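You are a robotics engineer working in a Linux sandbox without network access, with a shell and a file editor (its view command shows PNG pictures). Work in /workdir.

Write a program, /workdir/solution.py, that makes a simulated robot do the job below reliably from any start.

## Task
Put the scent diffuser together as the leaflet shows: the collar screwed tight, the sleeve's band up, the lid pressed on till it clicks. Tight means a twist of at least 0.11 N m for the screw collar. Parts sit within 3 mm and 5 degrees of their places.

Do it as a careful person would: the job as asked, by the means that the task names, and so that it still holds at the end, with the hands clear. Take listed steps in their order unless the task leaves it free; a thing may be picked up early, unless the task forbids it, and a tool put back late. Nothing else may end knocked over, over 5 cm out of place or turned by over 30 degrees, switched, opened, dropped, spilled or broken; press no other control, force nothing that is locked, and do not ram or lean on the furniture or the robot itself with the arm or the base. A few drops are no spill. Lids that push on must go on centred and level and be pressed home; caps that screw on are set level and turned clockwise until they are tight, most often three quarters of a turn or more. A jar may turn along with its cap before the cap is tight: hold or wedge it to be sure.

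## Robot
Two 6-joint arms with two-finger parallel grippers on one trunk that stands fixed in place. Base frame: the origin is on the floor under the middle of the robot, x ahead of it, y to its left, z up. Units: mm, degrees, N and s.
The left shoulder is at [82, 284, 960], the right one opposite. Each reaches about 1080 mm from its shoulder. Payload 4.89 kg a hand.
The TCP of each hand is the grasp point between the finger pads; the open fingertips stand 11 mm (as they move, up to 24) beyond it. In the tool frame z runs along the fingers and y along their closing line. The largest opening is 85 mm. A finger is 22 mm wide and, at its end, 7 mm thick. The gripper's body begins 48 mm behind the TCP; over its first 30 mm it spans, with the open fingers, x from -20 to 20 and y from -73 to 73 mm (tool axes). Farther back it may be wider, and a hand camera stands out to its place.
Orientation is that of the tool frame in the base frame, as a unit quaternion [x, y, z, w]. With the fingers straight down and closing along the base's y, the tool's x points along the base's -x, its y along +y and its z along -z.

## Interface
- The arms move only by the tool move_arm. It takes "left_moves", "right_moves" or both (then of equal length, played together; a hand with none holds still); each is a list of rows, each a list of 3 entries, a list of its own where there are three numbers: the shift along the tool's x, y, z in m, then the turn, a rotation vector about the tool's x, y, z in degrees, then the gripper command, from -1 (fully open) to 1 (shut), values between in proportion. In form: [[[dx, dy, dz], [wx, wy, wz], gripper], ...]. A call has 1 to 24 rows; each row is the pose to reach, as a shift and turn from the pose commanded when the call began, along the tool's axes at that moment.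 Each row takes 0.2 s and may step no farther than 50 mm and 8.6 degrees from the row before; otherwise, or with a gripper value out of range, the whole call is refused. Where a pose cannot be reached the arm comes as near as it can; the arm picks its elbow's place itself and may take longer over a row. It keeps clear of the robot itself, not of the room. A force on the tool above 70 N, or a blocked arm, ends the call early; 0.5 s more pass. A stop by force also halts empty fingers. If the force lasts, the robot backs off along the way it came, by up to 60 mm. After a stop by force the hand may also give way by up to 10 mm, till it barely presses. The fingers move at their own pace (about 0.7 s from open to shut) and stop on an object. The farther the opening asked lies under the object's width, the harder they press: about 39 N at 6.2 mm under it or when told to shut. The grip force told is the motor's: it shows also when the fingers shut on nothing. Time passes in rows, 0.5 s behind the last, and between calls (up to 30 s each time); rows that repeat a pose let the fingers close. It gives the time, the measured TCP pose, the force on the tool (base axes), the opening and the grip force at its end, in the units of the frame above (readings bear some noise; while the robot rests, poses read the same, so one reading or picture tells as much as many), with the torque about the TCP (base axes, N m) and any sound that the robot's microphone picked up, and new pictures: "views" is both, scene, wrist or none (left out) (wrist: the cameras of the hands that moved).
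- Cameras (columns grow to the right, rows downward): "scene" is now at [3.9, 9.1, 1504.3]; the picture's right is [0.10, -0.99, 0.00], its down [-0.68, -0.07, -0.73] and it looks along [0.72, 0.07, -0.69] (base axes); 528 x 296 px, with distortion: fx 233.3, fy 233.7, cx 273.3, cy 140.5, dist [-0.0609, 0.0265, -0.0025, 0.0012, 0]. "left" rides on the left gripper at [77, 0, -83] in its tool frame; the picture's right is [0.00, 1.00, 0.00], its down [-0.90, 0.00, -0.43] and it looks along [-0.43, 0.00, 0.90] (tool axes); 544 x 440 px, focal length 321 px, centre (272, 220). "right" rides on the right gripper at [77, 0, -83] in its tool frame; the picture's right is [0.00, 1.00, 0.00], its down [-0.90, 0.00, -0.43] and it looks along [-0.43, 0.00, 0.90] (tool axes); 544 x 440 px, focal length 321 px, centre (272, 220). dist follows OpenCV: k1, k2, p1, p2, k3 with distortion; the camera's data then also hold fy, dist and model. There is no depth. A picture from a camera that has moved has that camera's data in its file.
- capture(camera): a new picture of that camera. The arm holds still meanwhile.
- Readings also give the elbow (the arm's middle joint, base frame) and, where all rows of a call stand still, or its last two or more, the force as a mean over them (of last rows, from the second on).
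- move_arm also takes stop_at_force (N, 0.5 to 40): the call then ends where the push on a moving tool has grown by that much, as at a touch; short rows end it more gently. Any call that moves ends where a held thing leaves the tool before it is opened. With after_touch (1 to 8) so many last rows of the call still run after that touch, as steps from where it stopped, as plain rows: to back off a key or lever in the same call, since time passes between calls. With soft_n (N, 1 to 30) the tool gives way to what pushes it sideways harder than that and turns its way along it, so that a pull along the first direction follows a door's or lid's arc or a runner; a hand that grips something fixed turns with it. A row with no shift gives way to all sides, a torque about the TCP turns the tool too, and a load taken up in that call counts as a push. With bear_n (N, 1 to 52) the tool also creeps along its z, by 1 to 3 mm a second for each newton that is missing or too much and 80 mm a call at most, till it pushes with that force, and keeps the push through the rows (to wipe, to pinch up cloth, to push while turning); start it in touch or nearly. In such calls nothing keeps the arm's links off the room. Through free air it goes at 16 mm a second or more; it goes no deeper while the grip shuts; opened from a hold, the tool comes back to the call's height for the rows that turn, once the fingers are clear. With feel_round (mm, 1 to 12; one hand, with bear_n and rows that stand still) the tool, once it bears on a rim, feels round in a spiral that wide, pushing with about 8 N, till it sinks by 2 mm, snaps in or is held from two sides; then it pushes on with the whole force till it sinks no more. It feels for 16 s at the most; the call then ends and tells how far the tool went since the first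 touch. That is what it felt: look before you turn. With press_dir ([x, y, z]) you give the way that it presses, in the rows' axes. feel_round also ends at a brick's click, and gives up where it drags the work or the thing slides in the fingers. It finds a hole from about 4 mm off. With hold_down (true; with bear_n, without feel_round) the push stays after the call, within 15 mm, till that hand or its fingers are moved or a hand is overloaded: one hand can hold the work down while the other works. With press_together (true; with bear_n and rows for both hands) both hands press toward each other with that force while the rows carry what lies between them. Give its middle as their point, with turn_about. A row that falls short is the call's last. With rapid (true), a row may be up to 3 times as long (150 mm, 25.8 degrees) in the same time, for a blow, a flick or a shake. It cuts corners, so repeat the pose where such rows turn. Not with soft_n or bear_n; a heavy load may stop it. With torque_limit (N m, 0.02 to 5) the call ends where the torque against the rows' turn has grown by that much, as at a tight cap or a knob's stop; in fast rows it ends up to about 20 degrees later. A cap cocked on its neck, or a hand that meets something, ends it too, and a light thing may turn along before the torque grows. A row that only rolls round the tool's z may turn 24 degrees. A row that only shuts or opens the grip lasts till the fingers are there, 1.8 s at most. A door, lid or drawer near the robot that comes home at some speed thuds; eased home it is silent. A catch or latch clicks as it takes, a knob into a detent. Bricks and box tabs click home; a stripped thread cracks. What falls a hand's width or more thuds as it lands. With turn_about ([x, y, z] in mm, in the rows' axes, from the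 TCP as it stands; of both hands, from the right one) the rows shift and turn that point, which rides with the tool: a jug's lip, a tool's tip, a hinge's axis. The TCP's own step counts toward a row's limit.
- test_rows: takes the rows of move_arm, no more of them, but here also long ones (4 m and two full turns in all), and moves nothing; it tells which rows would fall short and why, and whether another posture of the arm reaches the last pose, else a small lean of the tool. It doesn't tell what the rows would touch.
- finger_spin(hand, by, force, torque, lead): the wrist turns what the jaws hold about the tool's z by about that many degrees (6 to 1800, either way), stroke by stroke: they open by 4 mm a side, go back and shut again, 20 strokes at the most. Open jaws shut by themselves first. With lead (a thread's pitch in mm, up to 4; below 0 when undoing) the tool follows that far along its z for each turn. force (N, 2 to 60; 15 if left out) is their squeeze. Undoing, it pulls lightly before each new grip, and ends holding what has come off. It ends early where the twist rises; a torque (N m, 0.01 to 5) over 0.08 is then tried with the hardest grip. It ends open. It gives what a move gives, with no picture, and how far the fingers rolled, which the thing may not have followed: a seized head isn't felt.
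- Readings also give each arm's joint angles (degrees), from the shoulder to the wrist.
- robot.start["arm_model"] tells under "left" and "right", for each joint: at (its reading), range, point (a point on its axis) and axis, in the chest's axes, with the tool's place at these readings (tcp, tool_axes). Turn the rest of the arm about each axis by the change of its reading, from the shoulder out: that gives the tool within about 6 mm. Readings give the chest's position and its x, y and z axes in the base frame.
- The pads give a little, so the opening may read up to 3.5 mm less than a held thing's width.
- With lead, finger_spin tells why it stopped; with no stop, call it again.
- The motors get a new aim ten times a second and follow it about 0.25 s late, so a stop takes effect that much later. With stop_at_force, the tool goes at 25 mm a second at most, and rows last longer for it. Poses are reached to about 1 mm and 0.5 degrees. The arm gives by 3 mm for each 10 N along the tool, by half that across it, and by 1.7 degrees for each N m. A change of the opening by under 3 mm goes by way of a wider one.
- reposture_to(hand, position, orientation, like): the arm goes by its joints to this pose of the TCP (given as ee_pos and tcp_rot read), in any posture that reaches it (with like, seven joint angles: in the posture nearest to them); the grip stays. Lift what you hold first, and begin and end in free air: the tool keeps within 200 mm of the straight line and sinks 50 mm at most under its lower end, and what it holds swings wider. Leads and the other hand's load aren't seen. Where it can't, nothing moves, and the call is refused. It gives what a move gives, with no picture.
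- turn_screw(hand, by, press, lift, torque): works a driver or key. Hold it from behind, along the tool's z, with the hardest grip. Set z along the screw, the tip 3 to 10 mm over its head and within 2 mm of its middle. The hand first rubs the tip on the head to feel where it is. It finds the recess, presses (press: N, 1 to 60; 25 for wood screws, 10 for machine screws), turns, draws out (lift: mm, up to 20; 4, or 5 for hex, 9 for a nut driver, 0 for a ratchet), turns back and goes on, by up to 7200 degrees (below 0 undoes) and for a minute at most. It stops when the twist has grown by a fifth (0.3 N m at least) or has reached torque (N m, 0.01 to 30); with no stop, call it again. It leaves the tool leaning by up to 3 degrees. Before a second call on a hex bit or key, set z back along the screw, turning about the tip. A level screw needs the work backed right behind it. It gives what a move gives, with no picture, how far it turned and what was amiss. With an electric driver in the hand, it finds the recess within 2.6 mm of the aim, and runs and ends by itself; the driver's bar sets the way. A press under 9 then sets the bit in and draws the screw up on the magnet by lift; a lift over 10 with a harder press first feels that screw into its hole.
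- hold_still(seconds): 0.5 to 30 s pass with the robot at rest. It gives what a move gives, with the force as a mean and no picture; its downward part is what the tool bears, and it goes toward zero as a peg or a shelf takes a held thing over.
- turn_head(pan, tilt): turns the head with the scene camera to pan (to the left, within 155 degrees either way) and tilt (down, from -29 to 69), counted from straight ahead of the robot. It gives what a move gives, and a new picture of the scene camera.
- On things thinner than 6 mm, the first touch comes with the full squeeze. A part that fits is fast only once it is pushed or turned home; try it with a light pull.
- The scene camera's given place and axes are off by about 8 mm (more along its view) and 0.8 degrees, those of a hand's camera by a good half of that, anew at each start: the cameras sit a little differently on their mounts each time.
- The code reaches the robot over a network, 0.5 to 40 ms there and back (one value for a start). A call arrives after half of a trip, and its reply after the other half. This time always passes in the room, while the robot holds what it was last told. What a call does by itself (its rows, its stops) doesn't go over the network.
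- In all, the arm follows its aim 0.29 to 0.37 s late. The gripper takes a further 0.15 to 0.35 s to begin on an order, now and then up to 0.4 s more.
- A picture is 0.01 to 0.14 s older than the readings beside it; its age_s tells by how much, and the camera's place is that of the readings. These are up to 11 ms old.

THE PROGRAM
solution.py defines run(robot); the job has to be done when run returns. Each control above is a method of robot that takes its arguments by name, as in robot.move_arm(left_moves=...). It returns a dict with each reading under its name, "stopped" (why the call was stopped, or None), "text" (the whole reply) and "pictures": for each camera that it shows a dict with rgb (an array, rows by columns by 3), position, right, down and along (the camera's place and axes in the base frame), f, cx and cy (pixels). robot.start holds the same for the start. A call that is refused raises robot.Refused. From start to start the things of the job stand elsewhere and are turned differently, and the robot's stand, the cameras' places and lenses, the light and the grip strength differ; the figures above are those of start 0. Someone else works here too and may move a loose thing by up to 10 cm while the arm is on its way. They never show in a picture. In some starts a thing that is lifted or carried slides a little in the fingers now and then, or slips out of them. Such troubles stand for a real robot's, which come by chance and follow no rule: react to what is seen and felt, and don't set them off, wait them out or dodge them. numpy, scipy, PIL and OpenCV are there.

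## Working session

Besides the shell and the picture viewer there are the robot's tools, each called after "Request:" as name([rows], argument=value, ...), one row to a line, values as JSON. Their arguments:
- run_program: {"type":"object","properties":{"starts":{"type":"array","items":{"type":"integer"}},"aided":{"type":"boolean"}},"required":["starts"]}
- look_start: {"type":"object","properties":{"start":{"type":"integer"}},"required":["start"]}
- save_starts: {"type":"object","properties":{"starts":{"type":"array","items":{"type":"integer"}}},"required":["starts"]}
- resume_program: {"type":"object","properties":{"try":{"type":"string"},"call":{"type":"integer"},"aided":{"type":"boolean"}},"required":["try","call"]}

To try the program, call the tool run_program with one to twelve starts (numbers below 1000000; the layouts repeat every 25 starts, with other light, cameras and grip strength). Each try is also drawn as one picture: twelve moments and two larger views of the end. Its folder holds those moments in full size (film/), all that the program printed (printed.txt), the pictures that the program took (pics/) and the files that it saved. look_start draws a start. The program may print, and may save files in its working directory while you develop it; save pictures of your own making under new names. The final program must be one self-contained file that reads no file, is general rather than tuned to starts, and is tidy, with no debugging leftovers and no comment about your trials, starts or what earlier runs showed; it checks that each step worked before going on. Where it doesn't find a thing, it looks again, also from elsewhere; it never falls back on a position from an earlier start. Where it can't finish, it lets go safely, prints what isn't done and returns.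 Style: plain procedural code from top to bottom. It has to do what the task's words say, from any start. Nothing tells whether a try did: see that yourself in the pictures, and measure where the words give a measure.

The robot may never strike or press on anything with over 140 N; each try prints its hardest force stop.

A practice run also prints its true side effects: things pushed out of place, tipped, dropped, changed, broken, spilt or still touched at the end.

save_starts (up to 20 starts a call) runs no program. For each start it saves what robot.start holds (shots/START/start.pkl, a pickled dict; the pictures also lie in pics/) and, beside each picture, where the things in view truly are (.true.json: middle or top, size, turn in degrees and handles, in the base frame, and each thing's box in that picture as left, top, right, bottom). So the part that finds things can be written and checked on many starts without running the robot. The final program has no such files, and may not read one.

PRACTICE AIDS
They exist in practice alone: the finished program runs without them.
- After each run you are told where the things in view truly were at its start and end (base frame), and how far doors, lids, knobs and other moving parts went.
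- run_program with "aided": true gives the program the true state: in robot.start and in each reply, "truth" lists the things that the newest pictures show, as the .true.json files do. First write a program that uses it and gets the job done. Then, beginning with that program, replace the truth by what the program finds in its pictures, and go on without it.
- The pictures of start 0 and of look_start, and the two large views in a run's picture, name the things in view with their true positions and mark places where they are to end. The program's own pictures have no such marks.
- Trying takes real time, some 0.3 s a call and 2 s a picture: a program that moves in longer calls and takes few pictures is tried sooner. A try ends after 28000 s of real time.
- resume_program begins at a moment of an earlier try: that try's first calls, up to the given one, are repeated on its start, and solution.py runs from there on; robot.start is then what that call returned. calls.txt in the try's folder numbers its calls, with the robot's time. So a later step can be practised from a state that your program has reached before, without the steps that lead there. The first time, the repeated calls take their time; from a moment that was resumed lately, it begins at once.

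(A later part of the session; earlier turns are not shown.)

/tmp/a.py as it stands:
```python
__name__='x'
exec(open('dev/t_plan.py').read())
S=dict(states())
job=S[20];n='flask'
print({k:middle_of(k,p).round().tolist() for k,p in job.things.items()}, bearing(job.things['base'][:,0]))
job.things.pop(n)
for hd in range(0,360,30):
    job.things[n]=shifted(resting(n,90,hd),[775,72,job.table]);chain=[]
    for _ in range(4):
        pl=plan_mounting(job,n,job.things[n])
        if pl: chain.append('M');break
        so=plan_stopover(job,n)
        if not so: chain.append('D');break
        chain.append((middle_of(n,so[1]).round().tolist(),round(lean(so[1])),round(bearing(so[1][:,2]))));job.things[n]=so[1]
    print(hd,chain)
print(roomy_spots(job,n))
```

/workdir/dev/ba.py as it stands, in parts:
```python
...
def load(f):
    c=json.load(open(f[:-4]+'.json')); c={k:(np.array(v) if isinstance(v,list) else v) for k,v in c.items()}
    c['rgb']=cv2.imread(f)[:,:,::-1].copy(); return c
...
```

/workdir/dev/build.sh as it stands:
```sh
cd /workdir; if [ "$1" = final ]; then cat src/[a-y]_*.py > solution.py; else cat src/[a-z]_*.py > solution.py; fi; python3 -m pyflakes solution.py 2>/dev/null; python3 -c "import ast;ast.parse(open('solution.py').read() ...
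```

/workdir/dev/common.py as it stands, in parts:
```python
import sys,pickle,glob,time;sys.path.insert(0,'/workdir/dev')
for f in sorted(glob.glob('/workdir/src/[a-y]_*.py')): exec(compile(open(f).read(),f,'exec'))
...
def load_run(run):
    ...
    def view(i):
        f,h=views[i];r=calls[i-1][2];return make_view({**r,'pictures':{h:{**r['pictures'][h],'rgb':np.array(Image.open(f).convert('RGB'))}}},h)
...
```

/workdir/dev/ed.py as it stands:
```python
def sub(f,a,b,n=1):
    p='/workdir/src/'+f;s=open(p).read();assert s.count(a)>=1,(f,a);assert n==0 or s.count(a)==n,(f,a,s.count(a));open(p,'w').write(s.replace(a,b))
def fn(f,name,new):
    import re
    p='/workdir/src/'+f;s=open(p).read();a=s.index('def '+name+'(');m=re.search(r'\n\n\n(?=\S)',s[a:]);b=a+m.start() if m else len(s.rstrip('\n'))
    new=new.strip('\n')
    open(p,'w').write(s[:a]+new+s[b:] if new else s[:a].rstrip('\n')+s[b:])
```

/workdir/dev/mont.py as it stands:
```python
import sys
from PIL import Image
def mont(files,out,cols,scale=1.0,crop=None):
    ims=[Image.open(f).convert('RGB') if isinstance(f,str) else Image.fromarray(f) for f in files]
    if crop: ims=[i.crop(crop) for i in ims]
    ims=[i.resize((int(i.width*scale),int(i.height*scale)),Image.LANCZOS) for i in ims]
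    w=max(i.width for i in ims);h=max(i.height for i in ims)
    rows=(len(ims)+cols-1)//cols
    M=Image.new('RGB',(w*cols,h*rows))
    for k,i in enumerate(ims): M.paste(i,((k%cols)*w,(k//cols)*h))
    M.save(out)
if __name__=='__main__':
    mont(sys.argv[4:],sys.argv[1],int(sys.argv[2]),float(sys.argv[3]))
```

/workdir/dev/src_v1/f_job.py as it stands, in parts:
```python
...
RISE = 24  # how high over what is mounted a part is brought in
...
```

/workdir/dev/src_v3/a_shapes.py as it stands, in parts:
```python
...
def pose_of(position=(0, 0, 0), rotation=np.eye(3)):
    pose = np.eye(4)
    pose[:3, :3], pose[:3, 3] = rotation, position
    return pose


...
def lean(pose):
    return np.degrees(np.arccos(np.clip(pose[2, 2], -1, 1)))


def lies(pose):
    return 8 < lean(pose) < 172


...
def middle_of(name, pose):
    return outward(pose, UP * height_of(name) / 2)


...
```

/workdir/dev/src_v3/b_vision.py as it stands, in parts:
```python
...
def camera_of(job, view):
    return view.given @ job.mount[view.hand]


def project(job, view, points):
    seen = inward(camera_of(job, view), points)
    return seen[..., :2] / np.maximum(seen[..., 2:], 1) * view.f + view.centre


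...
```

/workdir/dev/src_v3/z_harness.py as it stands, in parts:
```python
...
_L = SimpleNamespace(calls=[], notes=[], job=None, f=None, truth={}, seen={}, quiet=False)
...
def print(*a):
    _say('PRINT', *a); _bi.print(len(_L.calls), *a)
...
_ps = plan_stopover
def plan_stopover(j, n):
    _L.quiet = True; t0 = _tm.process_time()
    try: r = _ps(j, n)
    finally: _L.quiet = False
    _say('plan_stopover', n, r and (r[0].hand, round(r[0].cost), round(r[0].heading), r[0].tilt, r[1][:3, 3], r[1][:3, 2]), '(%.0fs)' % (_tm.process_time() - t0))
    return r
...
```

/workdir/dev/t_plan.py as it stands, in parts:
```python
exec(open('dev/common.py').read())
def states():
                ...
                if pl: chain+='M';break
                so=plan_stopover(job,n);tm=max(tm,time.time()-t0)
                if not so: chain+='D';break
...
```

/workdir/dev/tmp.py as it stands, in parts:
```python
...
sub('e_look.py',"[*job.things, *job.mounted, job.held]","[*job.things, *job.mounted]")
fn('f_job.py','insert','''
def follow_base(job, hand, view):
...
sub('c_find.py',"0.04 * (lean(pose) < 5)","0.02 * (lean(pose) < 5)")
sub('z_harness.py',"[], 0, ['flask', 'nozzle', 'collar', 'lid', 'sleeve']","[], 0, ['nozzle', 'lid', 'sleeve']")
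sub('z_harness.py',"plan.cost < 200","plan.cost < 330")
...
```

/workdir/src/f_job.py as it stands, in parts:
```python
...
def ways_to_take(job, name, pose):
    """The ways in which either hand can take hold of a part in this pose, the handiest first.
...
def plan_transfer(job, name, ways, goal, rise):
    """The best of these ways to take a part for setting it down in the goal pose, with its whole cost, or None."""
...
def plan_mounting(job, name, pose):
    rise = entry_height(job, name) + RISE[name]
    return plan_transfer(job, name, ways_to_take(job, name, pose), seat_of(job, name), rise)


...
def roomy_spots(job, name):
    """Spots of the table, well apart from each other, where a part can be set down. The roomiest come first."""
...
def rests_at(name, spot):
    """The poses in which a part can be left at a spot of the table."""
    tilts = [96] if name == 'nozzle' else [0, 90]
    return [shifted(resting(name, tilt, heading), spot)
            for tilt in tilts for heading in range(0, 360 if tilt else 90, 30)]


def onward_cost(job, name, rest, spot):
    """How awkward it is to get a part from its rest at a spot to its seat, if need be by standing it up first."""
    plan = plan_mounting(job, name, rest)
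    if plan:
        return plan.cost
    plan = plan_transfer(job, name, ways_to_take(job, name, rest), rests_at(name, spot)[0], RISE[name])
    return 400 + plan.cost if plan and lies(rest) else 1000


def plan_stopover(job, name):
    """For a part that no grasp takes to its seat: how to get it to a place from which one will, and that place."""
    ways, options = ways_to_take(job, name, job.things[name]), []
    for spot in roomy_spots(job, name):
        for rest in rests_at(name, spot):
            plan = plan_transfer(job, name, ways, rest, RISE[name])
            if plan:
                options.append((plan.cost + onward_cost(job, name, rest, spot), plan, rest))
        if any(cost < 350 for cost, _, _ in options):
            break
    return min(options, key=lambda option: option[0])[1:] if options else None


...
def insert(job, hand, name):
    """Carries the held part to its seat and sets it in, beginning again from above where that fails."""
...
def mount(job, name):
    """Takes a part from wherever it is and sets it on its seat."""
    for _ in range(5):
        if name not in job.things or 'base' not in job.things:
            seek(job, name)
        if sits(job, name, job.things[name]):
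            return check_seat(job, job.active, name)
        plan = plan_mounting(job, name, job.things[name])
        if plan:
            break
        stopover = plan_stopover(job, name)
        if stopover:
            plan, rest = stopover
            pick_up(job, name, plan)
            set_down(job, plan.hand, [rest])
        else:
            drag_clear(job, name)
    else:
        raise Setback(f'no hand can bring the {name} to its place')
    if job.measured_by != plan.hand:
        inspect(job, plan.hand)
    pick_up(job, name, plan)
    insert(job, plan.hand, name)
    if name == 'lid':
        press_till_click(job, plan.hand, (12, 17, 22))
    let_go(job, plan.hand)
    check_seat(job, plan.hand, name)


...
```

```bash
cd /workdir && python3 - <<'E'
import sys,re;sys.path.insert(0,'/workdir/dev')
from ed import *
s=open('src/f_job.py').read()
a=s.index('def onward_cost');b=s.index('def plan_stopover')
open('src/f_job.py','w').write(s[:a]+s[b:])
fn('f_job.py','plan_stopover','''def plan_stopover(job, name, pose, stand_up=False):
    """For a part that no grasp takes to its seat: how to get it to a place from which one will, and that place.

    Failing that, it is a place from which the part can be stood up. With stand_up, only upright places count."""
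    ways, options, detours = ways_to_take(job, name, pose), [], []
    for spot in roomy_spots(job, name):
        for rest in rests_at(name, spot):
            first = None if stand_up and lies(rest) else plan_transfer(job, name, ways, rest, RISE[name])
            second = first and plan_mounting(job, name, rest)
            if second:
                options.append((first.cost + second.cost, first, rest))
            elif first and not stand_up:
                detours.append((first, rest))
        if any(cost < 350 for cost, _, _ in options):
            break
    if options:
        return min(options, key=lambda option: option[0])[1:]
    return next(((first, rest) for first, rest in detours if plan_stopover(job, name, rest, True)), None)
''')
sub('f_job.py',"stopover = plan_stopover(job, name)","stopover = plan_stopover(job, name, job.things[name])")
sub('z_harness.py',"""def plan_stopover(j, n):
    _L.quiet = True; t0 = _tm.process_time()
    try: r = _ps(j, n)""","""def plan_stopover(j, n, p, up=False):
    if up: return _ps(j, n, p, up)
    _L.quiet = True; t0 = _tm.process_time()
    try: r = _ps(j, n, p)""")
E
sed -i 's/plan_stopover(job,n)/plan_stopover(job,n,job.things[n])/' dev/t_plan.py /tmp/a.py
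time python3 /tmp/a.py; timeout 500 python3 dev/t_plan.py lying 1
```

```text
{'base': [912.0, -132.0, 757.0], 'block': [843.0, -23.0, 764.0], 'sleeve': [845.0, -249.0, 788.0], 'flask': [808.0, 47.0, 771.0], 'collar': [881.0, 112.0, 748.0], 'lid': [711.0, -41.0, 754.0], 'nozzle': [843.0, -23.0, 782.0]} -22.647428772861193
0 [([777.0, -141.0, 754.0], 90, 90), ([777.0, -141.0, 771.0], 0, 0), 'M']
30 [([777.0, -141.0, 754.0], 90, 90), ([777.0, -141.0, 771.0], 0, 0), 'M']
60 [([777.0, -141.0, 771.0], 0, 0), 'M']
90 [([801.0, 63.0, 771.0], 0, 0), 'M']
120 [([777.0, -141.0, 771.0], 0, 0), 'M']
150 [([777.0, -141.0, 754.0], 90, 90), ([777.0, -141.0, 771.0], 0, 0), 'M']
180 [([777.0, -141.0, 754.0], 90, 90), ([777.0, -141.0, 771.0], 0, 0), 'M']
210 [([777.0, -141.0, 754.0], 90, 90), ([777.0, -141.0, 771.0], 0, 0), 'M']
240 [([777.0, -141.0, 771.0], 0, 0), 'M']
270 [([801.0, 63.0, 771.0], 0, 0), 'M']
300 [([777.0, -141.0, 754.0], 90, 90), ([777.0, -141.0, 771.0], 0, 0), 'M']
330 [([777.0, -141.0, 754.0], 90, 90), ([777.0, -141.0, 771.0], 0, 0), 'M']
[array([1052.65,  -56.85,  738.15]), array([956.65,   3.15, 738.15]), array([ 776.65, -140.85,  738.15]), array([800.65,  63.15, 738.15]), array([1004.65,  -32.85,  738.15]), array([944.65,  51.15, 738.15])]
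3 nozzle 96 D [1016.   11.  748.] room 32
3 lid 155 D [958. -87. 755.] room 32
6 nozzle 96 D [937.  71. 749.] room 9
10 nozzle 96 D [803. -65. 750.] room 9
12 nozzle 96 D [917.  22. 749.] room 6
15 nozzle 96 D [921.   3. 749.] room 2
18 nozzle 96 D [1032.  -35.  749.] room 16
18 collar 180 D [ 902. -135.  747.] room 65
18 collar 90 D [ 948. -162.  753.] room 17
20 collar 180 D [901.  85. 746.] room 60
21 collar 180 D [ 897. -148.  747.] room 60
22 nozzle 96 D [1041. -105.  750.] room 19
24 nozzle 96 D [923. -52. 749.] room 2
('collar', 90, 'D') 1
('collar', 90, 'M') 17
('collar', 90, 'sM') 6
('collar', 180, 'D') 3
('collar', 180, 'sM') 21
('flask', 90, 'M') 7
('flask', 90, 'sM') 17
('lid', 90, 'M') 19
('lid', 90, 'sM') 5
('lid', 155, 'D') 1
('lid', 155, 'sM') 23
('lid', 180, 'sM') 24
('nozzle', 96, 'D') 8
('nozzle', 96, 'M') 4
('nozzle', 96, 'sM') 12
('sleeve', 90, 'M') 19
('sleeve', 90, 'sM') 5
('sleeve', 180, 'sM') 23
('sleeve', 180, 'ssM') 1
5.566271781921387
real	0m28.604s
user	0m28.636s
sys	0m0.052s
```

```bash
cd /workdir && python3 - <<'E'
import json,glob,collections
C=collections.Counter()
for d in sorted(glob.glob('shots/*'),key=lambda d:int(d.split('/')[1])):
    seen={}
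    for f in glob.glob(d+'/pics/*.true.json'):
        j=json.load(open(f));j=j if isinstance(j,list) else j.get('things',j)
        for t in j: seen[t['name']]=t
    for n,t in seen.items():
        if n in ('diffuser sleeve','screw collar','diffuser lid','square flask','mist nozzle'): C[n,t.get('tilt')]+=1
print(C)
print(seen['diffuser sleeve'])
E
cat > /tmp/b.py <<'E'
__name__='x'
exec(open('dev/t_plan.py').read())
for S,job in sorted(states(),key=lambda x:x[0]):
    print(S,{n[:2]:round(lean(p)) for n,p in job.things.items() if lean(p)>5},end='; ')
E
python3 /tmp/b.py
```

```text
Counter({('square flask', 0): 25, ('diffuser sleeve', 0): 25, ('screw collar', 0): 25, ('diffuser lid', 0): 25, ('mist nozzle', 0): 17})
{'name': 'diffuser sleeve', 'centre': [755.0, 74.0, 787.0], 'size': [56.0, 56.0, 95.0], 'yaw': 40.0, 'tilt': 0, 'foot_top_z': [740.0, 835.0], 'box': [90, 204, 173, 288]}
0 {}; 1 {}; 2 {}; 3 {}; 4 {}; 5 {}; 6 {}; 7 {}; 8 {}; 10 {}; 11 {}; 12 {}; 13 {}; 14 {}; 15 {}; 16 {}; 17 {}; 18 {'sl': 180}; 19 {}; 20 {}; 21 {'co': 180}; 22 {}; 23 {}; 24 {}; 
```

```bash
cd /workdir && sed -i "s/^_DROPS, _SEED, _LAY = .*/_DROPS, _SEED, _LAY = ['flask', 'nozzle', 'collar', 'sleeve', 'lid'], 1, []/" src/z_harness.py && sh dev/build.sh
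```

```text
1603 solution.py
```

Request:
run_program(starts=[59,60,61,62,68,71], aided=true)

```text
start 59: the program ran to its end; ended at 938 s after 448 calls; force stops 0; side effects: none; picture: runs/027_start59/film.png
truly, at the start (base frame, mm): diffuser base middle [793.0, 70.0, 759.0], turned -53.0 degrees; square flask middle [808.0, -190.0, 773.0], turned -101.0 degrees; mist nozzle middle [903.0, -129.0, 782.0], turned 119.0 degrees; diffuser sleeve middle [672.0, -27.0, 787.0], turned 61.0 degrees; screw collar middle [847.0, -265.0, 747.0], turned -27.0 degrees; diffuser lid middle [824.0, -70.0, 754.0], turned -155.0 degrees; face cloth middle [619.0, -495.0, 853.0], its own corners [[622.0, -316.0, 853.0], [447.0, -485.0, 854.0], [616.0, -664.0, 853.0], [790.0, -495.0, 854.0]], 100% lying open; drying block middle [903.0, -129.0, 765.0], turned -151.0 degrees; small spray bottle middle [803.0, -634.0, 962.0], turned -135.0 degrees; folded teal t-shirt middle [974.0, 160.0, 771.0], turned -134.0 degrees; leaflet middle [1067.0, -257.0, 873.0], turned -133.0 degrees
truly, at the end (base frame, mm): diffuser base middle [775.0, 140.0, 759.0], turned -44.0 degrees; square flask middle [775.0, 140.0, 783.0], turned -44.0 degrees; mist nozzle middle [775.0, 141.0, 808.0], turned 126.0 degrees; diffuser sleeve middle [672.0, -27.0, 787.0], turned 61.0 degrees; screw collar middle [836.0, -230.0, 754.0], turned -120.0 degrees; diffuser lid middle [826.0, -74.0, 754.0], turned -154.0 degrees; face cloth middle [619.0, -495.0, 853.0], its own corners [[622.0, -316.0, 853.0], [447.0, -485.0, 854.0], [616.0, -664.0, 853.0], [790.0, -495.0, 854.0]], 100% lying open
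60 Setback: the flask has slipped and hangs askew
121 Setback: the nozzle is no longer between the fingers
180 Setback: the fingers did not close on the collar as they should
209 Setback: the collar is no longer between the fingers
270 Setback: the collar lies the other way round
326 Setback: the collar cannot be brought to its place
364 Setback: the collar cannot be brought to its place
392 Setback: the collar lies the other way round
419 Setback: the collar cannot be brought to its place
445 Setback: the collar lies the other way round
448 Not done: set the collar on, screw the collar tight, set the sleeve on, set the lid on, press the lid home

start 60: the program ran to its end; ended at 1093 s after 484 calls; force stops 0; side effects: none; picture: runs/027_start60/film.png
truly, at the start (base frame, mm): diffuser base middle [772.0, -124.0, 759.0], turned -134.0 degrees; square flask middle [564.0, -76.0, 773.0], turned 80.0 degrees; mist nozzle middle [817.0, 1.0, 782.0], turned 138.0 degrees; diffuser sleeve middle [662.0, -167.0, 787.0], turned -64.0 degrees; screw collar middle [706.0, 66.0, 747.0], turned 66.0 degrees; diffuser lid middle [701.0, -37.0, 754.0], turned 141.0 degrees; face cloth middle [584.0, -530.0, 853.0], its own corners [[586.0, -352.0, 853.0], [411.0, -520.0, 854.0], [580.0, -699.0, 853.0], [755.0, -530.0, 854.0]], 100% lying open; drying block middle [817.0, 1.0, 765.0], turned -132.0 degrees
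truly, at the end (base frame, mm): diffuser base middle [773.0, -125.0, 759.0], turned -135.0 degrees; square flask middle [773.0, -126.0, 783.0], turned 45.0 degrees; diffuser sleeve middle [773.0, -125.0, 817.0], turned -40.0 degrees; screw collar middle [773.0, -126.0, 814.0], turned -56.0 degrees; diffuser lid middle [773.0, -125.0, 873.0], turned 154.0 degrees; face cloth middle [584.0, -530.0, 853.0], its own corners [[586.0, -352.0, 853.0], [411.0, -520.0, 854.0], [580.0, -699.0, 853.0], [755.0, -530.0, 854.0]], 100% lying open; small spray bottle trigger middle [790.0, -647.0, 1030.0], turned to -0.0 degrees (shut 0.0, open 20.0)
truly, parts that move: small spray bottle trigger turns from 0 (shut) to 20 (open) degrees: -0 at the start, -0 to -0 on the way, -0 at the end
58 Setback: the flask is no longer between the fingers
120 Setback: the nozzle is no longer between the fingers
172 Setback: the fingers did not close on the collar as they should
198 Setback: the collar is no longer between the fingers
326 Setback: the sleeve is no longer between the fingers
410 Setback: the lid is no longer between the fingers
484 The diffuser is put together.

start 61: the program ran to its end; ended at 1584 s after 658 calls; force stops 0; side effects: none; picture: runs/027_start61/film.png
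truly, at the start (base frame, mm): diffuser base middle [760.0, -48.0, 759.0], turned 115.0 degrees; square flask middle [837.0, 84.0, 773.0], turned -153.0 degrees; diffuser sleeve middle [796.0, -182.0, 787.0], turned 145.0 degrees; screw collar middle [631.0, 54.0, 747.0], turned 73.0 degrees; diffuser lid middle [738.0, 136.0, 754.0], turned -4.0 degrees; face cloth middle [584.0, -459.0, 853.0], its own corners [[586.0, -281.0, 853.0], [411.0, -450.0, 854.0], [580.0, -628.0, 853.0], [755.0, -460.0, 854.0]], 100% lying open; leaflet middle [1030.0, -215.0, 873.0], turned -137.0 degrees; drying block middle [914.0, -58.0, 765.0], turned -130.0 degrees
truly, at the end (base frame, mm): diffuser base middle [760.0, -48.0, 759.0], turned 115.0 degrees; mist nozzle middle [760.0, -47.0, 808.0], turned 149.0 degrees; diffuser sleeve middle [760.0, -47.0, 817.0], turned 156.0 degrees; screw collar middle [760.0, -48.0, 814.0], turned 18.0 degrees; diffuser lid middle [738.0, 136.0, 754.0], turned -4.0 degrees; face cloth middle [584.0, -459.0, 853.0], its own corners [[586.0, -281.0, 853.0], [411.0, -450.0, 854.0], [580.0, -628.0, 853.0], [755.0, -460.0, 854.0]], 100% lying open; small spray bottle middle [768.0, -598.0, 962.0], turned -135.0 degrees
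59 Setback: the flask is no longer between the fingers
117 Setback: the nozzle is no longer between the fingers
178 Setback: the collar is no longer between the fingers
304 Setback: the sleeve is no longer between the fingers
344 Setback: the sleeve does not go in
395 Setback: the sleeve does not go in
437 Setback: the sleeve does not go in
502 Setback: the lid is not where it was
519 Setback: the lid is not where it was
539 Setback: the lid is not where it was
558 Setback: the lid is not where it was
575 Setback: the lid does not sit as it should
598 Setback: the lid is not where it was
638 Setback: the lid does not sit as it should
654 Setback: the lid does not sit as it should
658 Not done: set the lid on, press the lid home

start 62: the program ran to its end; ended at 969 s after 481 calls; force stops 0; side effects: none; picture: runs/027_start62/film.png
truly, at the start (base frame, mm): diffuser base middle [765.0, -97.0, 759.0], turned -132.0 degrees; square flask middle [651.0, -36.0, 773.0], turned -76.0 degrees; mist nozzle middle [860.0, -17.0, 782.0], turned 129.0 degrees; diffuser sleeve middle [867.0, -186.0, 787.0], turned -29.0 degrees; screw collar middle [593.0, -121.0, 747.0], turned 70.0 degrees; diffuser lid middle [534.0, -33.0, 754.0], turned -81.0 degrees; face cloth middle [549.0, -495.0, 853.0], its own corners [[551.0, -316.0, 853.0], [376.0, -485.0, 854.0], [545.0, -664.0, 853.0], [720.0, -495.0, 854.0]], 100% lying open; small spray bottle middle [733.0, -634.0, 962.0], turned -135.0 degrees; drying block middle [860.0, -17.0, 765.0], turned -141.0 degrees; folded teal t-shirt middle [904.0, 160.0, 771.0], turned -134.0 degrees; folded teal t-shirt middle [905.0, 163.0, 750.0], turned -136.0 degrees
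truly, at the end (base frame, mm): diffuser base middle [766.0, -98.0, 759.0], turned -132.0 degrees; square flask middle [766.0, -98.0, 783.0], turned -44.0 degrees; mist nozzle middle [765.0, -98.0, 808.0], turned 124.0 degrees; diffuser sleeve middle [765.0, -98.0, 817.0], turned -10.0 degrees; screw collar middle [766.0, -98.0, 814.0], turned 104.0 degrees; diffuser lid middle [765.0, -98.0, 873.0], turned -58.0 degrees; face cloth middle [549.0, -495.0, 853.0], its own corners [[551.0, -316.0, 853.0], [376.0, -485.0, 854.0], [545.0, -664.0, 853.0], [720.0, -495.0, 854.0]], 100% lying open; small spray bottle trigger middle [754.0, -612.0, 1030.0], turned to -0.0 degrees (shut 0.0, open 20.0); small spray bottle middle [733.0, -634.0, 962.0], turned -135.0 degrees
truly, parts that move: small spray bottle trigger turns from 0 (shut) to 20 (open) degrees: -0 at the start, -0 to -0 on the way, -0 at the end
65 Setback: the flask is no longer between the fingers
130 Setback: the nozzle is no longer between the fingers
191 Setback: the fingers did not close on the collar as they should
224 Setback: the collar is no longer between the fingers
365 Setback: the sleeve is no longer between the fingers
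428 Setback: the lid is no longer between the fingers
481 The diffuser is put together.

start 68: the program ran to its end; ended at 933 s after 443 calls; force stops 0; side effects: none; picture: runs/027_start68/film.png
truly, at the start (base frame, mm): diffuser base middle [851.0, -1.0, 759.0], turned -119.0 degrees; square flask middle [839.0, 136.0, 773.0], turned -31.0 degrees; mist nozzle middle [1012.0, 40.0, 782.0], turned 116.0 degrees; diffuser sleeve middle [717.0, -23.0, 787.0], turned -45.0 degrees; screw collar middle [907.0, -152.0, 747.0], turned 1.0 degrees; diffuser lid middle [804.0, 219.0, 754.0], turned 16.0 degrees; face cloth middle [655.0, -389.0, 853.0], its own corners [[657.0, -210.0, 853.0], [482.0, -379.0, 854.0], [651.0, -557.0, 853.0], [826.0, -389.0, 854.0]], 100% lying open; small spray bottle trigger middle [860.0, -506.0, 1030.0], turned to -0.0 degrees (shut 0.0, open 20.0); small spray bottle middle [839.0, -528.0, 962.0], turned -135.0 degrees; folded teal t-shirt middle [1010.0, 266.0, 771.0], turned -134.0 degrees
truly, at the end (base frame, mm): diffuser base middle [851.0, 4.0, 759.0], turned -116.0 degrees; diffuser sleeve middle [850.0, 4.0, 817.0], turned -129.0 degrees; diffuser lid middle [850.0, 4.0, 873.0], turned -102.0 degrees; face cloth middle [655.0, -389.0, 853.0], its own corners [[657.0, -210.0, 853.0], [482.0, -379.0, 854.0], [651.0, -557.0, 853.0], [826.0, -389.0, 854.0]], 100% lying open; small spray bottle trigger middle [860.0, -506.0, 1030.0], turned to -0.0 degrees (shut 0.0, open 20.0)
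truly, parts that move: small spray bottle trigger turns from 0 (shut) to 20 (open) degrees: -0 at the start, -0 to -0 on the way, -0 at the end
58 Setback: the flask is no longer between the fingers
119 Setback: the nozzle is no longer between the fingers
182 Setback: the collar is no longer between the fingers
303 Setback: the sleeve is no longer between the fingers
389 Setback: the lid is no longer between the fingers
443 The diffuser is put together.

start 71: the program ran to its end; ended at 1908 s after 625 calls; force stops 0; side effects: diffuser top on the floor; picture: runs/027_start71/film.png
truly, at the start (base frame, mm): diffuser base middle [804.0, -32.0, 759.0], turned -98.0 degrees; square flask middle [683.0, -74.0, 773.0], turned 149.0 degrees; mist nozzle middle [907.0, 94.0, 782.0], turned -166.0 degrees; diffuser sleeve middle [791.0, -163.0, 787.0], turned 158.0 degrees; screw collar middle [918.0, -100.0, 747.0], turned 84.0 degrees; diffuser lid middle [680.0, -143.0, 754.0], turned -179.0 degrees; folded teal t-shirt middle [776.0, 252.0, 771.0], turned -89.0 degrees; folded teal t-shirt middle [774.0, 255.0, 750.0], turned -91.0 degrees; drying block middle [907.0, 94.0, 765.0], turned -76.0 degrees
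truly, at the end (base frame, mm): diffuser base middle [801.0, -32.0, 759.0], turned -98.0 degrees; mist nozzle middle [801.0, -32.0, 808.0], turned -163.0 degrees; diffuser sleeve middle [801.0, -32.0, 817.0], turned -163.0 degrees; diffuser lid middle [741.0, -329.0, 14.0], turned -133.0 degrees; face cloth middle [988.0, -462.0, 853.0], its own corners [[863.0, -335.0, 853.0], [859.0, -577.0, 854.0], [1104.0, -584.0, 853.0], [1109.0, -342.0, 854.0]], 100% lying open; small spray bottle middle [1216.0, -430.0, 962.0], turned -90.0 degrees
56 Setback: the flask is no longer between the fingers
137 Setback: the nozzle is no longer between the fingers
197 Setback: the collar is no longer between the fingers
317 Setback: the sleeve is no longer between the fingers
396 Setback: the lid is no longer between the fingers
416 Setback: the lid is not where it was
492 Setback: the lid is not where it was
581 Setback: the lid was not found
^^^^^^^^^^
  File "solution.py", line 823, in snapshot
    view = make_view(play(job, hand, [job.aim[hand]], views='wrist'), hand)
                     ~~~~^^^^^^^^^^^^^^^^^^^^^^^^^^^^^^^^^^^^^^^^^^^
  File "solution.py", line 756, in play
    reply = job.reply = job.robot.move_arm(**{hand + '_moves': rows}, **options)
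                        ~~~~~~~~~~~~~~~~~~^^^^^^^^^^^^^^^^^^^^^^^^^^^^^^^^^^^^^^
  File "solution.py", line 1528, in call
    if _L.clock > 1900: raise RuntimeError('harness time cap')
                        ^^^^^^^^^^^^^^^^^^^^^^^^^^^^^^^^^^^^^^
RuntimeError: harness time cap
```

```bash
cd /workdir && awk '$1>=160' runs/027_start59/log.txt | grep -v "measure base" | cut -c1-170 | head -70
```

```text
165   371    call right [772.2, 139.5, 848.8] F [0.3, -0.6, -0.1] T [-0.02, 0.02, -0.02] gap 11.9  the force on the tool changed by 
165   371 insert nozzle off seat [-0.25  0.25  1.91] 
171   382 check_seat nozzle off [-0.14  0.77  0.74] truth [-1.3 -0.1 -0. ] lean 0.3/0 
171   382 plan_mounting collar ('right', 38, 345, 5) 
175   391 measure collar [-1.1 -0.3  0.7] lean 0.0/0 0.87 
177   395 measure collar [-1.1 -0.2  0.6] lean 0.0/0 0.86 
178   399 !! TRUTH collar moved [61. 26.  0.] to [908.0, -239.0, 747.0] tilt 0 -> 0 down 
180   402 PRINT Setback: the fingers did not close on the collar as they should
193   428 search collar [-2.  -0.4 -0.2] lean 0.0/0 0.87 
193   428 plan_mounting collar ('right', 42, 330, 5) 
202   448 measure collar [-1.5 -0.5  0.4] lean 0.0/0 0.86 
204   451 measure collar [-1.6 -0.5  0.6] lean 0.0/0 0.87 
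207   458 pick_up collar [-0.6  0.5 -0.4] lean 0.1/0 gap 27.9 
208   461 INJECT collar row 8 of 15 call 2
209   465 !! TRUTH collar slid [-22.8 -80.5 129.9] to [842.0, -138.0, 748.0] tilt 0 -> 180 down [0.08 0.   1.  ]
209   465 PRINT Setback: the collar is no longer between the fingers
221   487 search collar [-1.4  0.3 -1.1] lean 180.0/180 0.90 
221   487 plan_mounting collar None 
221   487 plan_stopover collar None (1s)
229   505    call right [840.7, -137.4, 778.7] F [0.1, -0.9, 0.4] T [0.0, 0.01, -0.01] gap 0.1  the force on the tool changed by 
230   509 !! TRUTH collar moved [-4.  0.  0.] to [838.0, -138.0, 748.0] tilt 180 -> 180 down 
230   509    call right [773.6, -131.3, 765.0] F [0.4, -0.1, 0.1] T [0.03, 0.0, 0.0] gap 0.1   {'bear_n': 4}
231   511 drag_clear collar 
242   531 search collar [-1.6  0.3 -1. ] lean 180.0/180 0.89 
242   531 plan_mounting collar None 
242   531 plan_stopover collar None (2s)
249   547    call right [836.6, -137.4, 778.8] F [0.6, -0.5, 0.5] T [0.0, 0.04, -0.02] gap 0.0  the force on the tool changed by 
250   550 !! TRUTH collar moved [-22.  -4.   7.] to [816.0, -142.0, 755.0] tilt 180 -> 122 down 
250   550    call right [797.2, -148.2, 775.9] F [-1.1, -0.2, 0.7] T [-0.01, -0.01, -0.04] gap 0.0   {'bear_n': 4}
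251   553 !! TRUTH collar moved [11.  2. -7.] to [827.0, -140.0, 748.0] tilt 122 -> 180 down 
251   553 drag_clear collar 
262   572 search collar [-1.3 -0.1 -0.9] lean 0.0/180 0.88 
262   572 plan_mounting collar ('right', 57, 60, 5) 
270   591 measure collar [-2.8 -1.9 -1.9] lean 0.0/180 0.70 
270   591 PRINT Setback: the collar lies the other way round
284   616 search collar [-1.2 -0.1 -1.2] lean 180.0/180 0.89 
284   616 plan_mounting collar None 
284   616 plan_stopover collar ('right', 176, 105, -50, array([ 733.4, -140.2,  754.2]), array([-0.87,  0.5 ,  0.  ])) (1s)
289   628 measure collar [-1.1 -0.3  0. ] lean 180.0/180 0.86 
291   633 measure collar [-1.  -0.3 -0.3] lean 180.0/180 0.88 
298   644 pick_up collar [-0.3 -0.1 -0.3] lean 179.9/180 gap 28.1 
302   653 follow_slide collar False [0.6 0.4 0.8] lean 90.1/90 0.76 
305   658    call right [742.8, -146.2, 767.3] F [0.1, -1.1, 1.2] T [-0.01, 0.01, 0.0] gap 28.1  the force on the tool changed by 
307   662 set_down done 
307   662 plan_mounting collar ('right', 153, 330, 20) 
317   681 measure collar [-1.3 -0.4  0.7] lean 90.2/90 0.72 
319   686 measure collar [-1.3 -0.4  0.4] lean 90.2/90 0.72 
326   697 pick_up collar [-1.   1.1  0.4] lean 90.2/90 gap 28.2 
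326   697 PRINT Setback: the collar cannot be brought to its place
329   702 follow_slide collar False [-0.8  0.4  0.5] lean 90.0/90 0.56 
335   710    call right [787.3, -188.9, 769.7] F [0.3, 0.7, 0.6] T [0.0, -0.04, -0.03] gap 28.2  the force on the tool changed by 
337   714 set_down done 
348   734 search collar [-1.2  0.  -1.2] lean 91.3/90 0.61 (4s)
348   734 plan_mounting collar ('right', 105, 329, 20) 
356   756 measure collar [-1.1 -0.5 -0.3] lean 91.3/90 0.71 
358   759 measure collar [-1.1 -0.4 -0.2] lean 91.3/90 0.70 
364   769 pick_up collar [-0.2  0.5 -0.2] lean 91.3/91 gap 27.6 
364   769 PRINT Setback: the collar cannot be brought to its place
367   773 follow_slide collar False [-0.7 -0.2  0. ] lean 90.1/89 0.58 
371   779    call right [787.4, -190.6, 769.7] F [0.0, 0.0, 1.2] T [-0.02, 0.0, 0.01] gap 27.6  the force on the tool changed by 
373   783 set_down done 
384   803 search collar [-2.2 -0.3 -1.1] lean 91.3/90 0.62 (3s)
384   803 plan_mounting collar ('right', 113, -30, -25) 
392   825 measure collar [-1.2 -0.6 -0.5] lean 89.8/90 0.65 
392   825 PRINT Setback: the collar lies the other way round
405   848 search collar [-1.4 -0.4 -0.8] lean 90.0/90 0.62 (3s)
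405   848 plan_mounting collar ('right', 104, 329, 20) 
414   871 measure collar [-0.9 -1.  -0.6] lean 91.2/90 0.72 
416   874 measure collar [-0.9 -0.8 -0.4] lean 91.3/90 0.71 
419   881 pick_up collar [ 0.   0.1 -0.4] lean 91.3/91 gap 27.6 
```

```bash
cd /workdir && awk '$1>=295' runs/027_start61/log.txt | cut -c1-170 | head -100
```

```text
298   645 measure sleeve [-0.4  1.1  1.1] lean 0.0/0 0.77 
300   648 measure sleeve [-0.4  1.1  0.9] lean 0.0/0 0.78 
303   656 pick_up sleeve [-0.4  0.1  0.9] lean 0.1/0 gap 56.0 
303   656 INJECT sleeve row 2 of 12 call 1
304   659 PRINT Setback: the sleeve is no longer between the fingers
316   682 search sleeve [0.4 1.6 0.8] lean 0.0/0 0.86 (3s)
316   682 plan_mounting sleeve ('right', 29, 0, 0) 
320   694 measure base [-0.2  1.8 -0. ] lean 0.0/0 yaw 2.2 0.77 
324   702 measure sleeve [0.4 1.5 0.9] lean 0.0/0 0.75 
326   706 measure sleeve [0.5 1.4 1. ] lean 0.0/0 0.76 
333   718 pick_up sleeve [-0.5 -0.3 -0. ] lean 0.2/0 gap 56.4 
336   725 follow_slide sleeve True [ 0.1 -0.2  0.5] lean 0.3/0 0.43 
337   726 follow_slide sleeve True [ 0.1 -0.2  0.5] lean 0.3/0 0.43 
338   727 follow_slide sleeve True [ 0.1 -0.2  0.5] lean 0.3/0 0.43 
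339   728 follow_slide sleeve True [ 0.1 -0.2  0.5] lean 0.3/0 0.43 
340   730 follow_slide sleeve True [ 0.1 -0.2  0.5] lean 0.3/0 0.43 
341   731 follow_slide sleeve True [ 0.1 -0.2  0.5] lean 0.3/0 0.43 
342   732 follow_slide sleeve True [ 0.1 -0.2  0.5] lean 0.3/0 0.43 
343   733 follow_slide sleeve True [ 0.1 -0.2  0.5] lean 0.3/0 0.43 
344   734 follow_slide sleeve True [ 0.1 -0.2  0.5] lean 0.3/0 0.43 
344   734 PRINT Setback: the sleeve does not go in
347   741 follow_slide sleeve False [0.8 0.5 0.3] lean 0.2/0 0.49 
353   752    call right [627.1, -67.1, 812.6] F [-0.4, -0.2, -0.4] T [-0.02, -0.02, 0.0] gap 56.4  the force on the tool changed by 
355   756 set_down done 
367   776 search sleeve [-0.2  1.6  1. ] lean 0.0/0 0.85 (2s)
367   776 plan_mounting sleeve ('right', 28, 15, 0) 
371   788 measure base [-0.2  1.8 -0. ] lean 0.0/0 yaw 0.6 0.77 
375   796 measure sleeve [0.  1.6 1. ] lean 0.0/0 0.75 
377   800 measure sleeve [0.  1.6 0.9] lean 0.0/0 0.76 
384   812 pick_up sleeve [0.1 0.5 0.9] lean 0.1/0 gap 56.2 
387   819 follow_slide sleeve True [ 0.3 -0.2  0.2] lean 0.3/0 0.41 
388   820 follow_slide sleeve True [ 0.2 -0.2  0.1] lean 0.3/0 0.41 
389   821 follow_slide sleeve True [ 0.2 -0.2  0.2] lean 0.3/0 0.41 
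390   823 follow_slide sleeve True [ 0.3 -0.2  0.1] lean 0.3/0 0.41 
391   824 follow_slide sleeve True [ 0.3 -0.2  0.1] lean 0.3/0 0.41 
392   825 follow_slide sleeve True [ 0.2 -0.2  0.1] lean 0.3/0 0.41 
393   826 follow_slide sleeve True [ 0.2 -0.2  0.1] lean 0.3/0 0.41 
394   827 follow_slide sleeve True [ 0.2 -0.2  0.1] lean 0.3/0 0.41 
395   829 follow_slide sleeve True [ 1.2 -0.2  0.1] lean 0.3/0 0.41 
395   829 PRINT Setback: the sleeve does not go in
398   836 follow_slide sleeve False [ 1.2  0.3 -0.2] lean 0.1/0 0.49 
400   842    call right [627.1, -66.3, 813.0] F [0.3, -0.6, 0.0] T [0.03, 0.02, 0.01] gap 56.2  the force on the tool changed by 
402   845 set_down done 
413   864 search sleeve [-0.2  1.9  0.7] lean 0.0/0 0.87 (2s)
413   864 plan_mounting sleeve ('right', 28, 15, 0) 
417   877 measure base [-0.  2. -0.] lean 0.0/0 yaw 2.0 0.76 
421   885 measure sleeve [-0.2  1.9  0.9] lean 0.0/0 0.75 
423   889 measure sleeve [-0.3  1.9  0.8] lean 0.0/0 0.76 
426   896 pick_up sleeve [0.7 0.1 0.8] lean 0.1/0 gap 55.8 
429   903 follow_slide sleeve True [0.5 0.2 0.9] lean 0.5/0 0.42 
430   904 follow_slide sleeve True [0.5 0.2 0.9] lean 0.5/0 0.42 
431   906 follow_slide sleeve True [0.5 0.2 0.9] lean 0.5/0 0.42 
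432   907 follow_slide sleeve True [0.5 0.2 0.9] lean 0.5/0 0.42 
433   908 follow_slide sleeve True [0.5 0.2 0.9] lean 0.5/0 0.42 
434   909 follow_slide sleeve True [0.5 0.2 0.9] lean 0.5/0 0.42 
435   910 follow_slide sleeve True [0.5 0.2 0.9] lean 0.5/0 0.42 
436   912 follow_slide sleeve True [0.5 0.2 0.9] lean 0.5/0 0.42 
437   913 follow_slide sleeve True [0.5 0.2 0.9] lean 0.5/0 0.42 
437   913 PRINT Setback: the sleeve does not go in
441   921 follow_slide sleeve False [1.2 0.3 0.5] lean 0.4/0 0.48 
447   931    call right [626.9, -67.0, 812.6] F [0.7, 0.1, 0.1] T [-0.04, 0.01, -0.01] gap 55.8  the force on the tool changed by 
449   935 set_down done 
460   954 search sleeve [-0.2  1.4  0.6] lean 0.0/0 0.86 (3s)
460   954 plan_mounting sleeve ('right', 28, 15, 0) 
464   967 measure base [-0.2  2.  -0. ] lean 0.0/0 yaw 2.1 0.77 
468   975 measure sleeve [-0.4  1.1  0.9] lean 0.0/0 0.76 
470   979 measure sleeve [-0.3  1.2  0.9] lean 0.0/0 0.76 
477   991 pick_up sleeve [ 0.9  0.6 -0.1] lean 0.0/0 gap 55.9 
482  1000 follow_slide sleeve False [0.1 0.4 0.7] lean 0.2/0 0.43 
482  1000 measure base [ 0.6  0.7 -0. ] lean 0.0/0 yaw -0.1 0.82 
489  1014 follow_slide sleeve False [ 0.3 -0.1  0.9] lean 0.4/0 0.65 
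490  1016    call right [759.8, -46.5, 849.1] F [0.1, -0.4, 0.7] T [0.01, 0.02, -0.01] gap 55.9  the force on the tool changed by 
491  1018    call right [759.9, -46.9, 848.7] F [1.2, -2.5, 7.0] T [0.01, 0.06, 0.0] gap 55.9   {'bear_n': 7}
492  1022    call right [759.8, -46.9, 842.0] F [-0.5, 0.3, 0.2] T [0.0, 0.0, 0.0] gap 55.9  it sank and bears again, or is h {'bear_n': 7, 'feel_round': 3}
492  1022 insert sleeve off seat [ 1.07 -0.78  0.36] 
498  1033 measure base [-0.   2.1 -0. ] lean 0.0/0 yaw 2.1 0.80 
498  1033 check_seat sleeve off [-0.18  0.29  0.05] truth [-0.2  1.4  0.8] lean 0.0/0 
498  1033 plan_mounting lid None 
498  1033 plan_stopover lid ('right', 233, 300, -45, array([716.09, 125.97, 766.75]), array([ 0.5 , -0.87,  0.  ])) (1s)
502  1043 measure lid None 0.52 
502  1043 PRINT Setback: the lid is not where it was
514  1065 search lid [ 191.3 -346.3    0.5] lean 156.2/0 0.55 (28s)
514  1065 plan_mounting lid None 
514  1065 plan_stopover lid ('right', 173, 56, 15, array([615.34,  -4.08, 766.75]), array([-0., -1.,  0.])) (0s)
519  1106 measure lid None 0.21 
519  1106 PRINT Setback: the lid is not where it was
531  1127 search lid [-1.9 -3.4 -7.1] lean 180.0/0 0.71 (31s)
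531  1127 plan_mounting lid None 
531  1127 plan_stopover lid ('left', 154, 300, 30, array([608.09, -31.14, 766.75]), array([0.5 , 0.87, 0.  ])) (4s)
537  1171 measure lid [-0.2 -0.1 -2.6] lean 180.0/0 0.58 
539  1174 measure lid None 0.55 
539  1174 PRINT Setback: the lid is not where it was
552  1198 search lid [ 229.2 -324.4    1.5] lean 153.7/0 0.62 (26s)
552  1198 plan_mounting lid None 
552  1198 plan_stopover lid ('right', 277, 214, -5, array([627.34, -52.08, 766.75]), array([-0., -1.,  0.])) (0s)
558  1241 measure lid None 0.23 
558  1241 PRINT Setback: the lid is not where it was
570  1262 search lid [  21.6 -181.9  118.9] lean 0.0/0 0.56 (29s)
575  1301 measure base [ 0.1  2.  -0. ] lean 0.0/0 yaw -3.2 0.81 
575  1301 PRINT Setback: the lid does not sit as it should
```

```bash
cd /workdir && awk '$1<60' runs/027_start61/log.txt | cut -c1-220 | head -24; echo; awk '$1>=380 && $1<500' runs/027_start71/log.txt | grep -v "search.*None"| cut -c1-170 | head -30
cat > /tmp/a.py <<'E'
exec(open('dev/common.py').read())
R=load_run('027_start61');job=R.job(502)
T=pose_of([738,136,740]);ims=[]
idx=[i for i in sorted(R.views) if i<45 or 498<i<541]
for i in idx:
    v=R.view(i);p=project(job,v,middle_of('lid',T))
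    if 30<p[0]<514 and 30<p[1]<410:
        d=np.linalg.norm(camera_of(job,v)[:3,3]-T[:3,3]);half=int(45*321/d)
        im=Image.fromarray((255*(v.rgb/255)**.8).astype(np.uint8)).crop((*(p-half).astype(int),*(p+half).astype(int))).resize((200,200),Image.BICUBIC)
        ims.append(np.array(im)[::-1,::-1].copy());cv2.putText(ims[-1],'%d %s %.0f'%(i,v.hand[0],d),(3,14),0,.5,(255,0,0),1)
print(len(ims));ims=ims[:24]
while len(ims)%6: ims.append(0*ims[0])
Image.fromarray(np.vstack([np.hstack(ims[k:k+6]) for k in range(0,len(ims),6)])).save('/tmp/o.png')
E
python3 /tmp/a.py
```

```text
 11    22 table_height 747.05 
 25    50 table_height 739.05 
 25    50 search base [ 0.7  3.  -1.2] lean 0.0/0 yaw 1.1 0.76 (3s)
 25    50 search block [0.4 1.3 1.6] lean 0.0/0 yaw 0.2 0.72 
 25    50 search sleeve [-0.5  0.6  2.2] lean 0.0/0 0.84 (4s)
 25    50 search flask [0.8 1.3 2.1] lean 0.0/0 yaw 0.3 0.79 (3s)
 25    50 search collar [-0.2  2.   2.9] lean 0.0/0 0.88 
 25    50 search lid [-3.  -2.9 -5.7] lean 180.0/0 0.70 (2s)
 25    50 search nozzle [0.8 2.1 1.2] lean 0.0/0 0.67 
 34    88 calibrate_on_parts right [-7.32 -0.56  5.52 -0.06 -0.1  -0.11] ba[-0.   1.6 -0. ] bl[0.2 1.5 0.3] sl[-0.3  1.3  0.8] fl[0.6 1.2 0.9] co[-0.1  0.8  1.6] li[-2.5 -3.  -7.7] no[0.4 1.8 0.6] 
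 44   112 calibrate_on_parts left [-1.16  1.4  -0.13  0.04 -0.22 -0.01] ba[-0.8  0.5  1.5] bl[-0.7  0.3  1.6] sl[-1.   0.3  1.9] fl[0.3 0.4 1.5] co[-0.5  0.6  1.6] li[-2.3 -1.7 -9.5] no[-0.1  0.7  1.5] 
 44   112 plan_mounting flask ('left', 29, 298, 0) 
 48   121 measure base [-0.6  0.4  1.5] lean 0.0/0 yaw 0.0 0.82 
 52   129 measure flask [-0.2 -0.4  2.6] lean 0.0/0 yaw 1.0 0.85 
 54   132 measure flask [-0.2 -0.5  2.5] lean 0.0/0 yaw 1.0 0.87 
 57   140 pick_up flask [-0.1  0.6  2.5] lean 0.1/0 yaw -0.3 gap 32.1 
 58   142 INJECT flask row 3 of 12 call 2
 59   145 !! TRUTH flask slid [61.5 87.6 60.9] to [812.0, 44.0, 773.0] tilt 0 -> 0 down [0. 0. 1.]
 59   145 PRINT Setback: the flask is no longer between the fingers

384   905 measure base [-1.1 -0.3 -0.3] lean 0.0/0 yaw 43.6 0.75 
384   905 check_seat sleeve off [-0.17  0.28 -0.03] truth [-1.3 -0.   0.4] lean 0.1/0 
384   905 plan_mounting lid ('left', 13, 252, 0) 
388   913 measure lid [-0.9  0.6  0.6] lean 0.0/0 0.78 
390   919 measure lid [-0.9  0.6  0.7] lean 0.0/0 0.79 
394   928 pick_up lid [ 0.4  0.5 -0.3] lean 0.1/1 gap 55.5 
395   931 INJECT lid row 7 of 15 call 2
396   934 !! TRUTH lid slid [ -65.  -295.1  889.3] to [741.0, -329.0, 14.0] tilt 1 -> 0 down [ 0.01 -0.    1.  ]
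396   934    call left [800.0, -32.9, 917.4] F [-0.1, 0.8, 0.5] T [-0.02, -0.02, -0.01] gap 0.0 thud, thud  
396   934 PRINT Setback: the lid is no longer between the fingers
408   956 search lid [ 55.1 297.  859.7] lean 0.0/0 0.52 (25s)
408   956 plan_mounting lid ('left', 26, -27, 0) 
412   991 measure base [-1.1 -0.  -0.3] lean 0.0/0 yaw 43.6 0.77 
416   998 measure lid None 0.35 
416   998 PRINT Setback: the lid is not where it was
484  1274 search lid [ 51.3 295.7 859.2] lean 0.0/0 0.62 (18s)
484  1274 plan_mounting lid ('left', 31, 3, 0) 
488  1303 measure base [-1.3  0.1 -0.3] lean 0.0/0 yaw 7.6 0.77 
492  1310 measure lid None 0.34 
492  1310 PRINT Setback: the lid is not where it was
21
```

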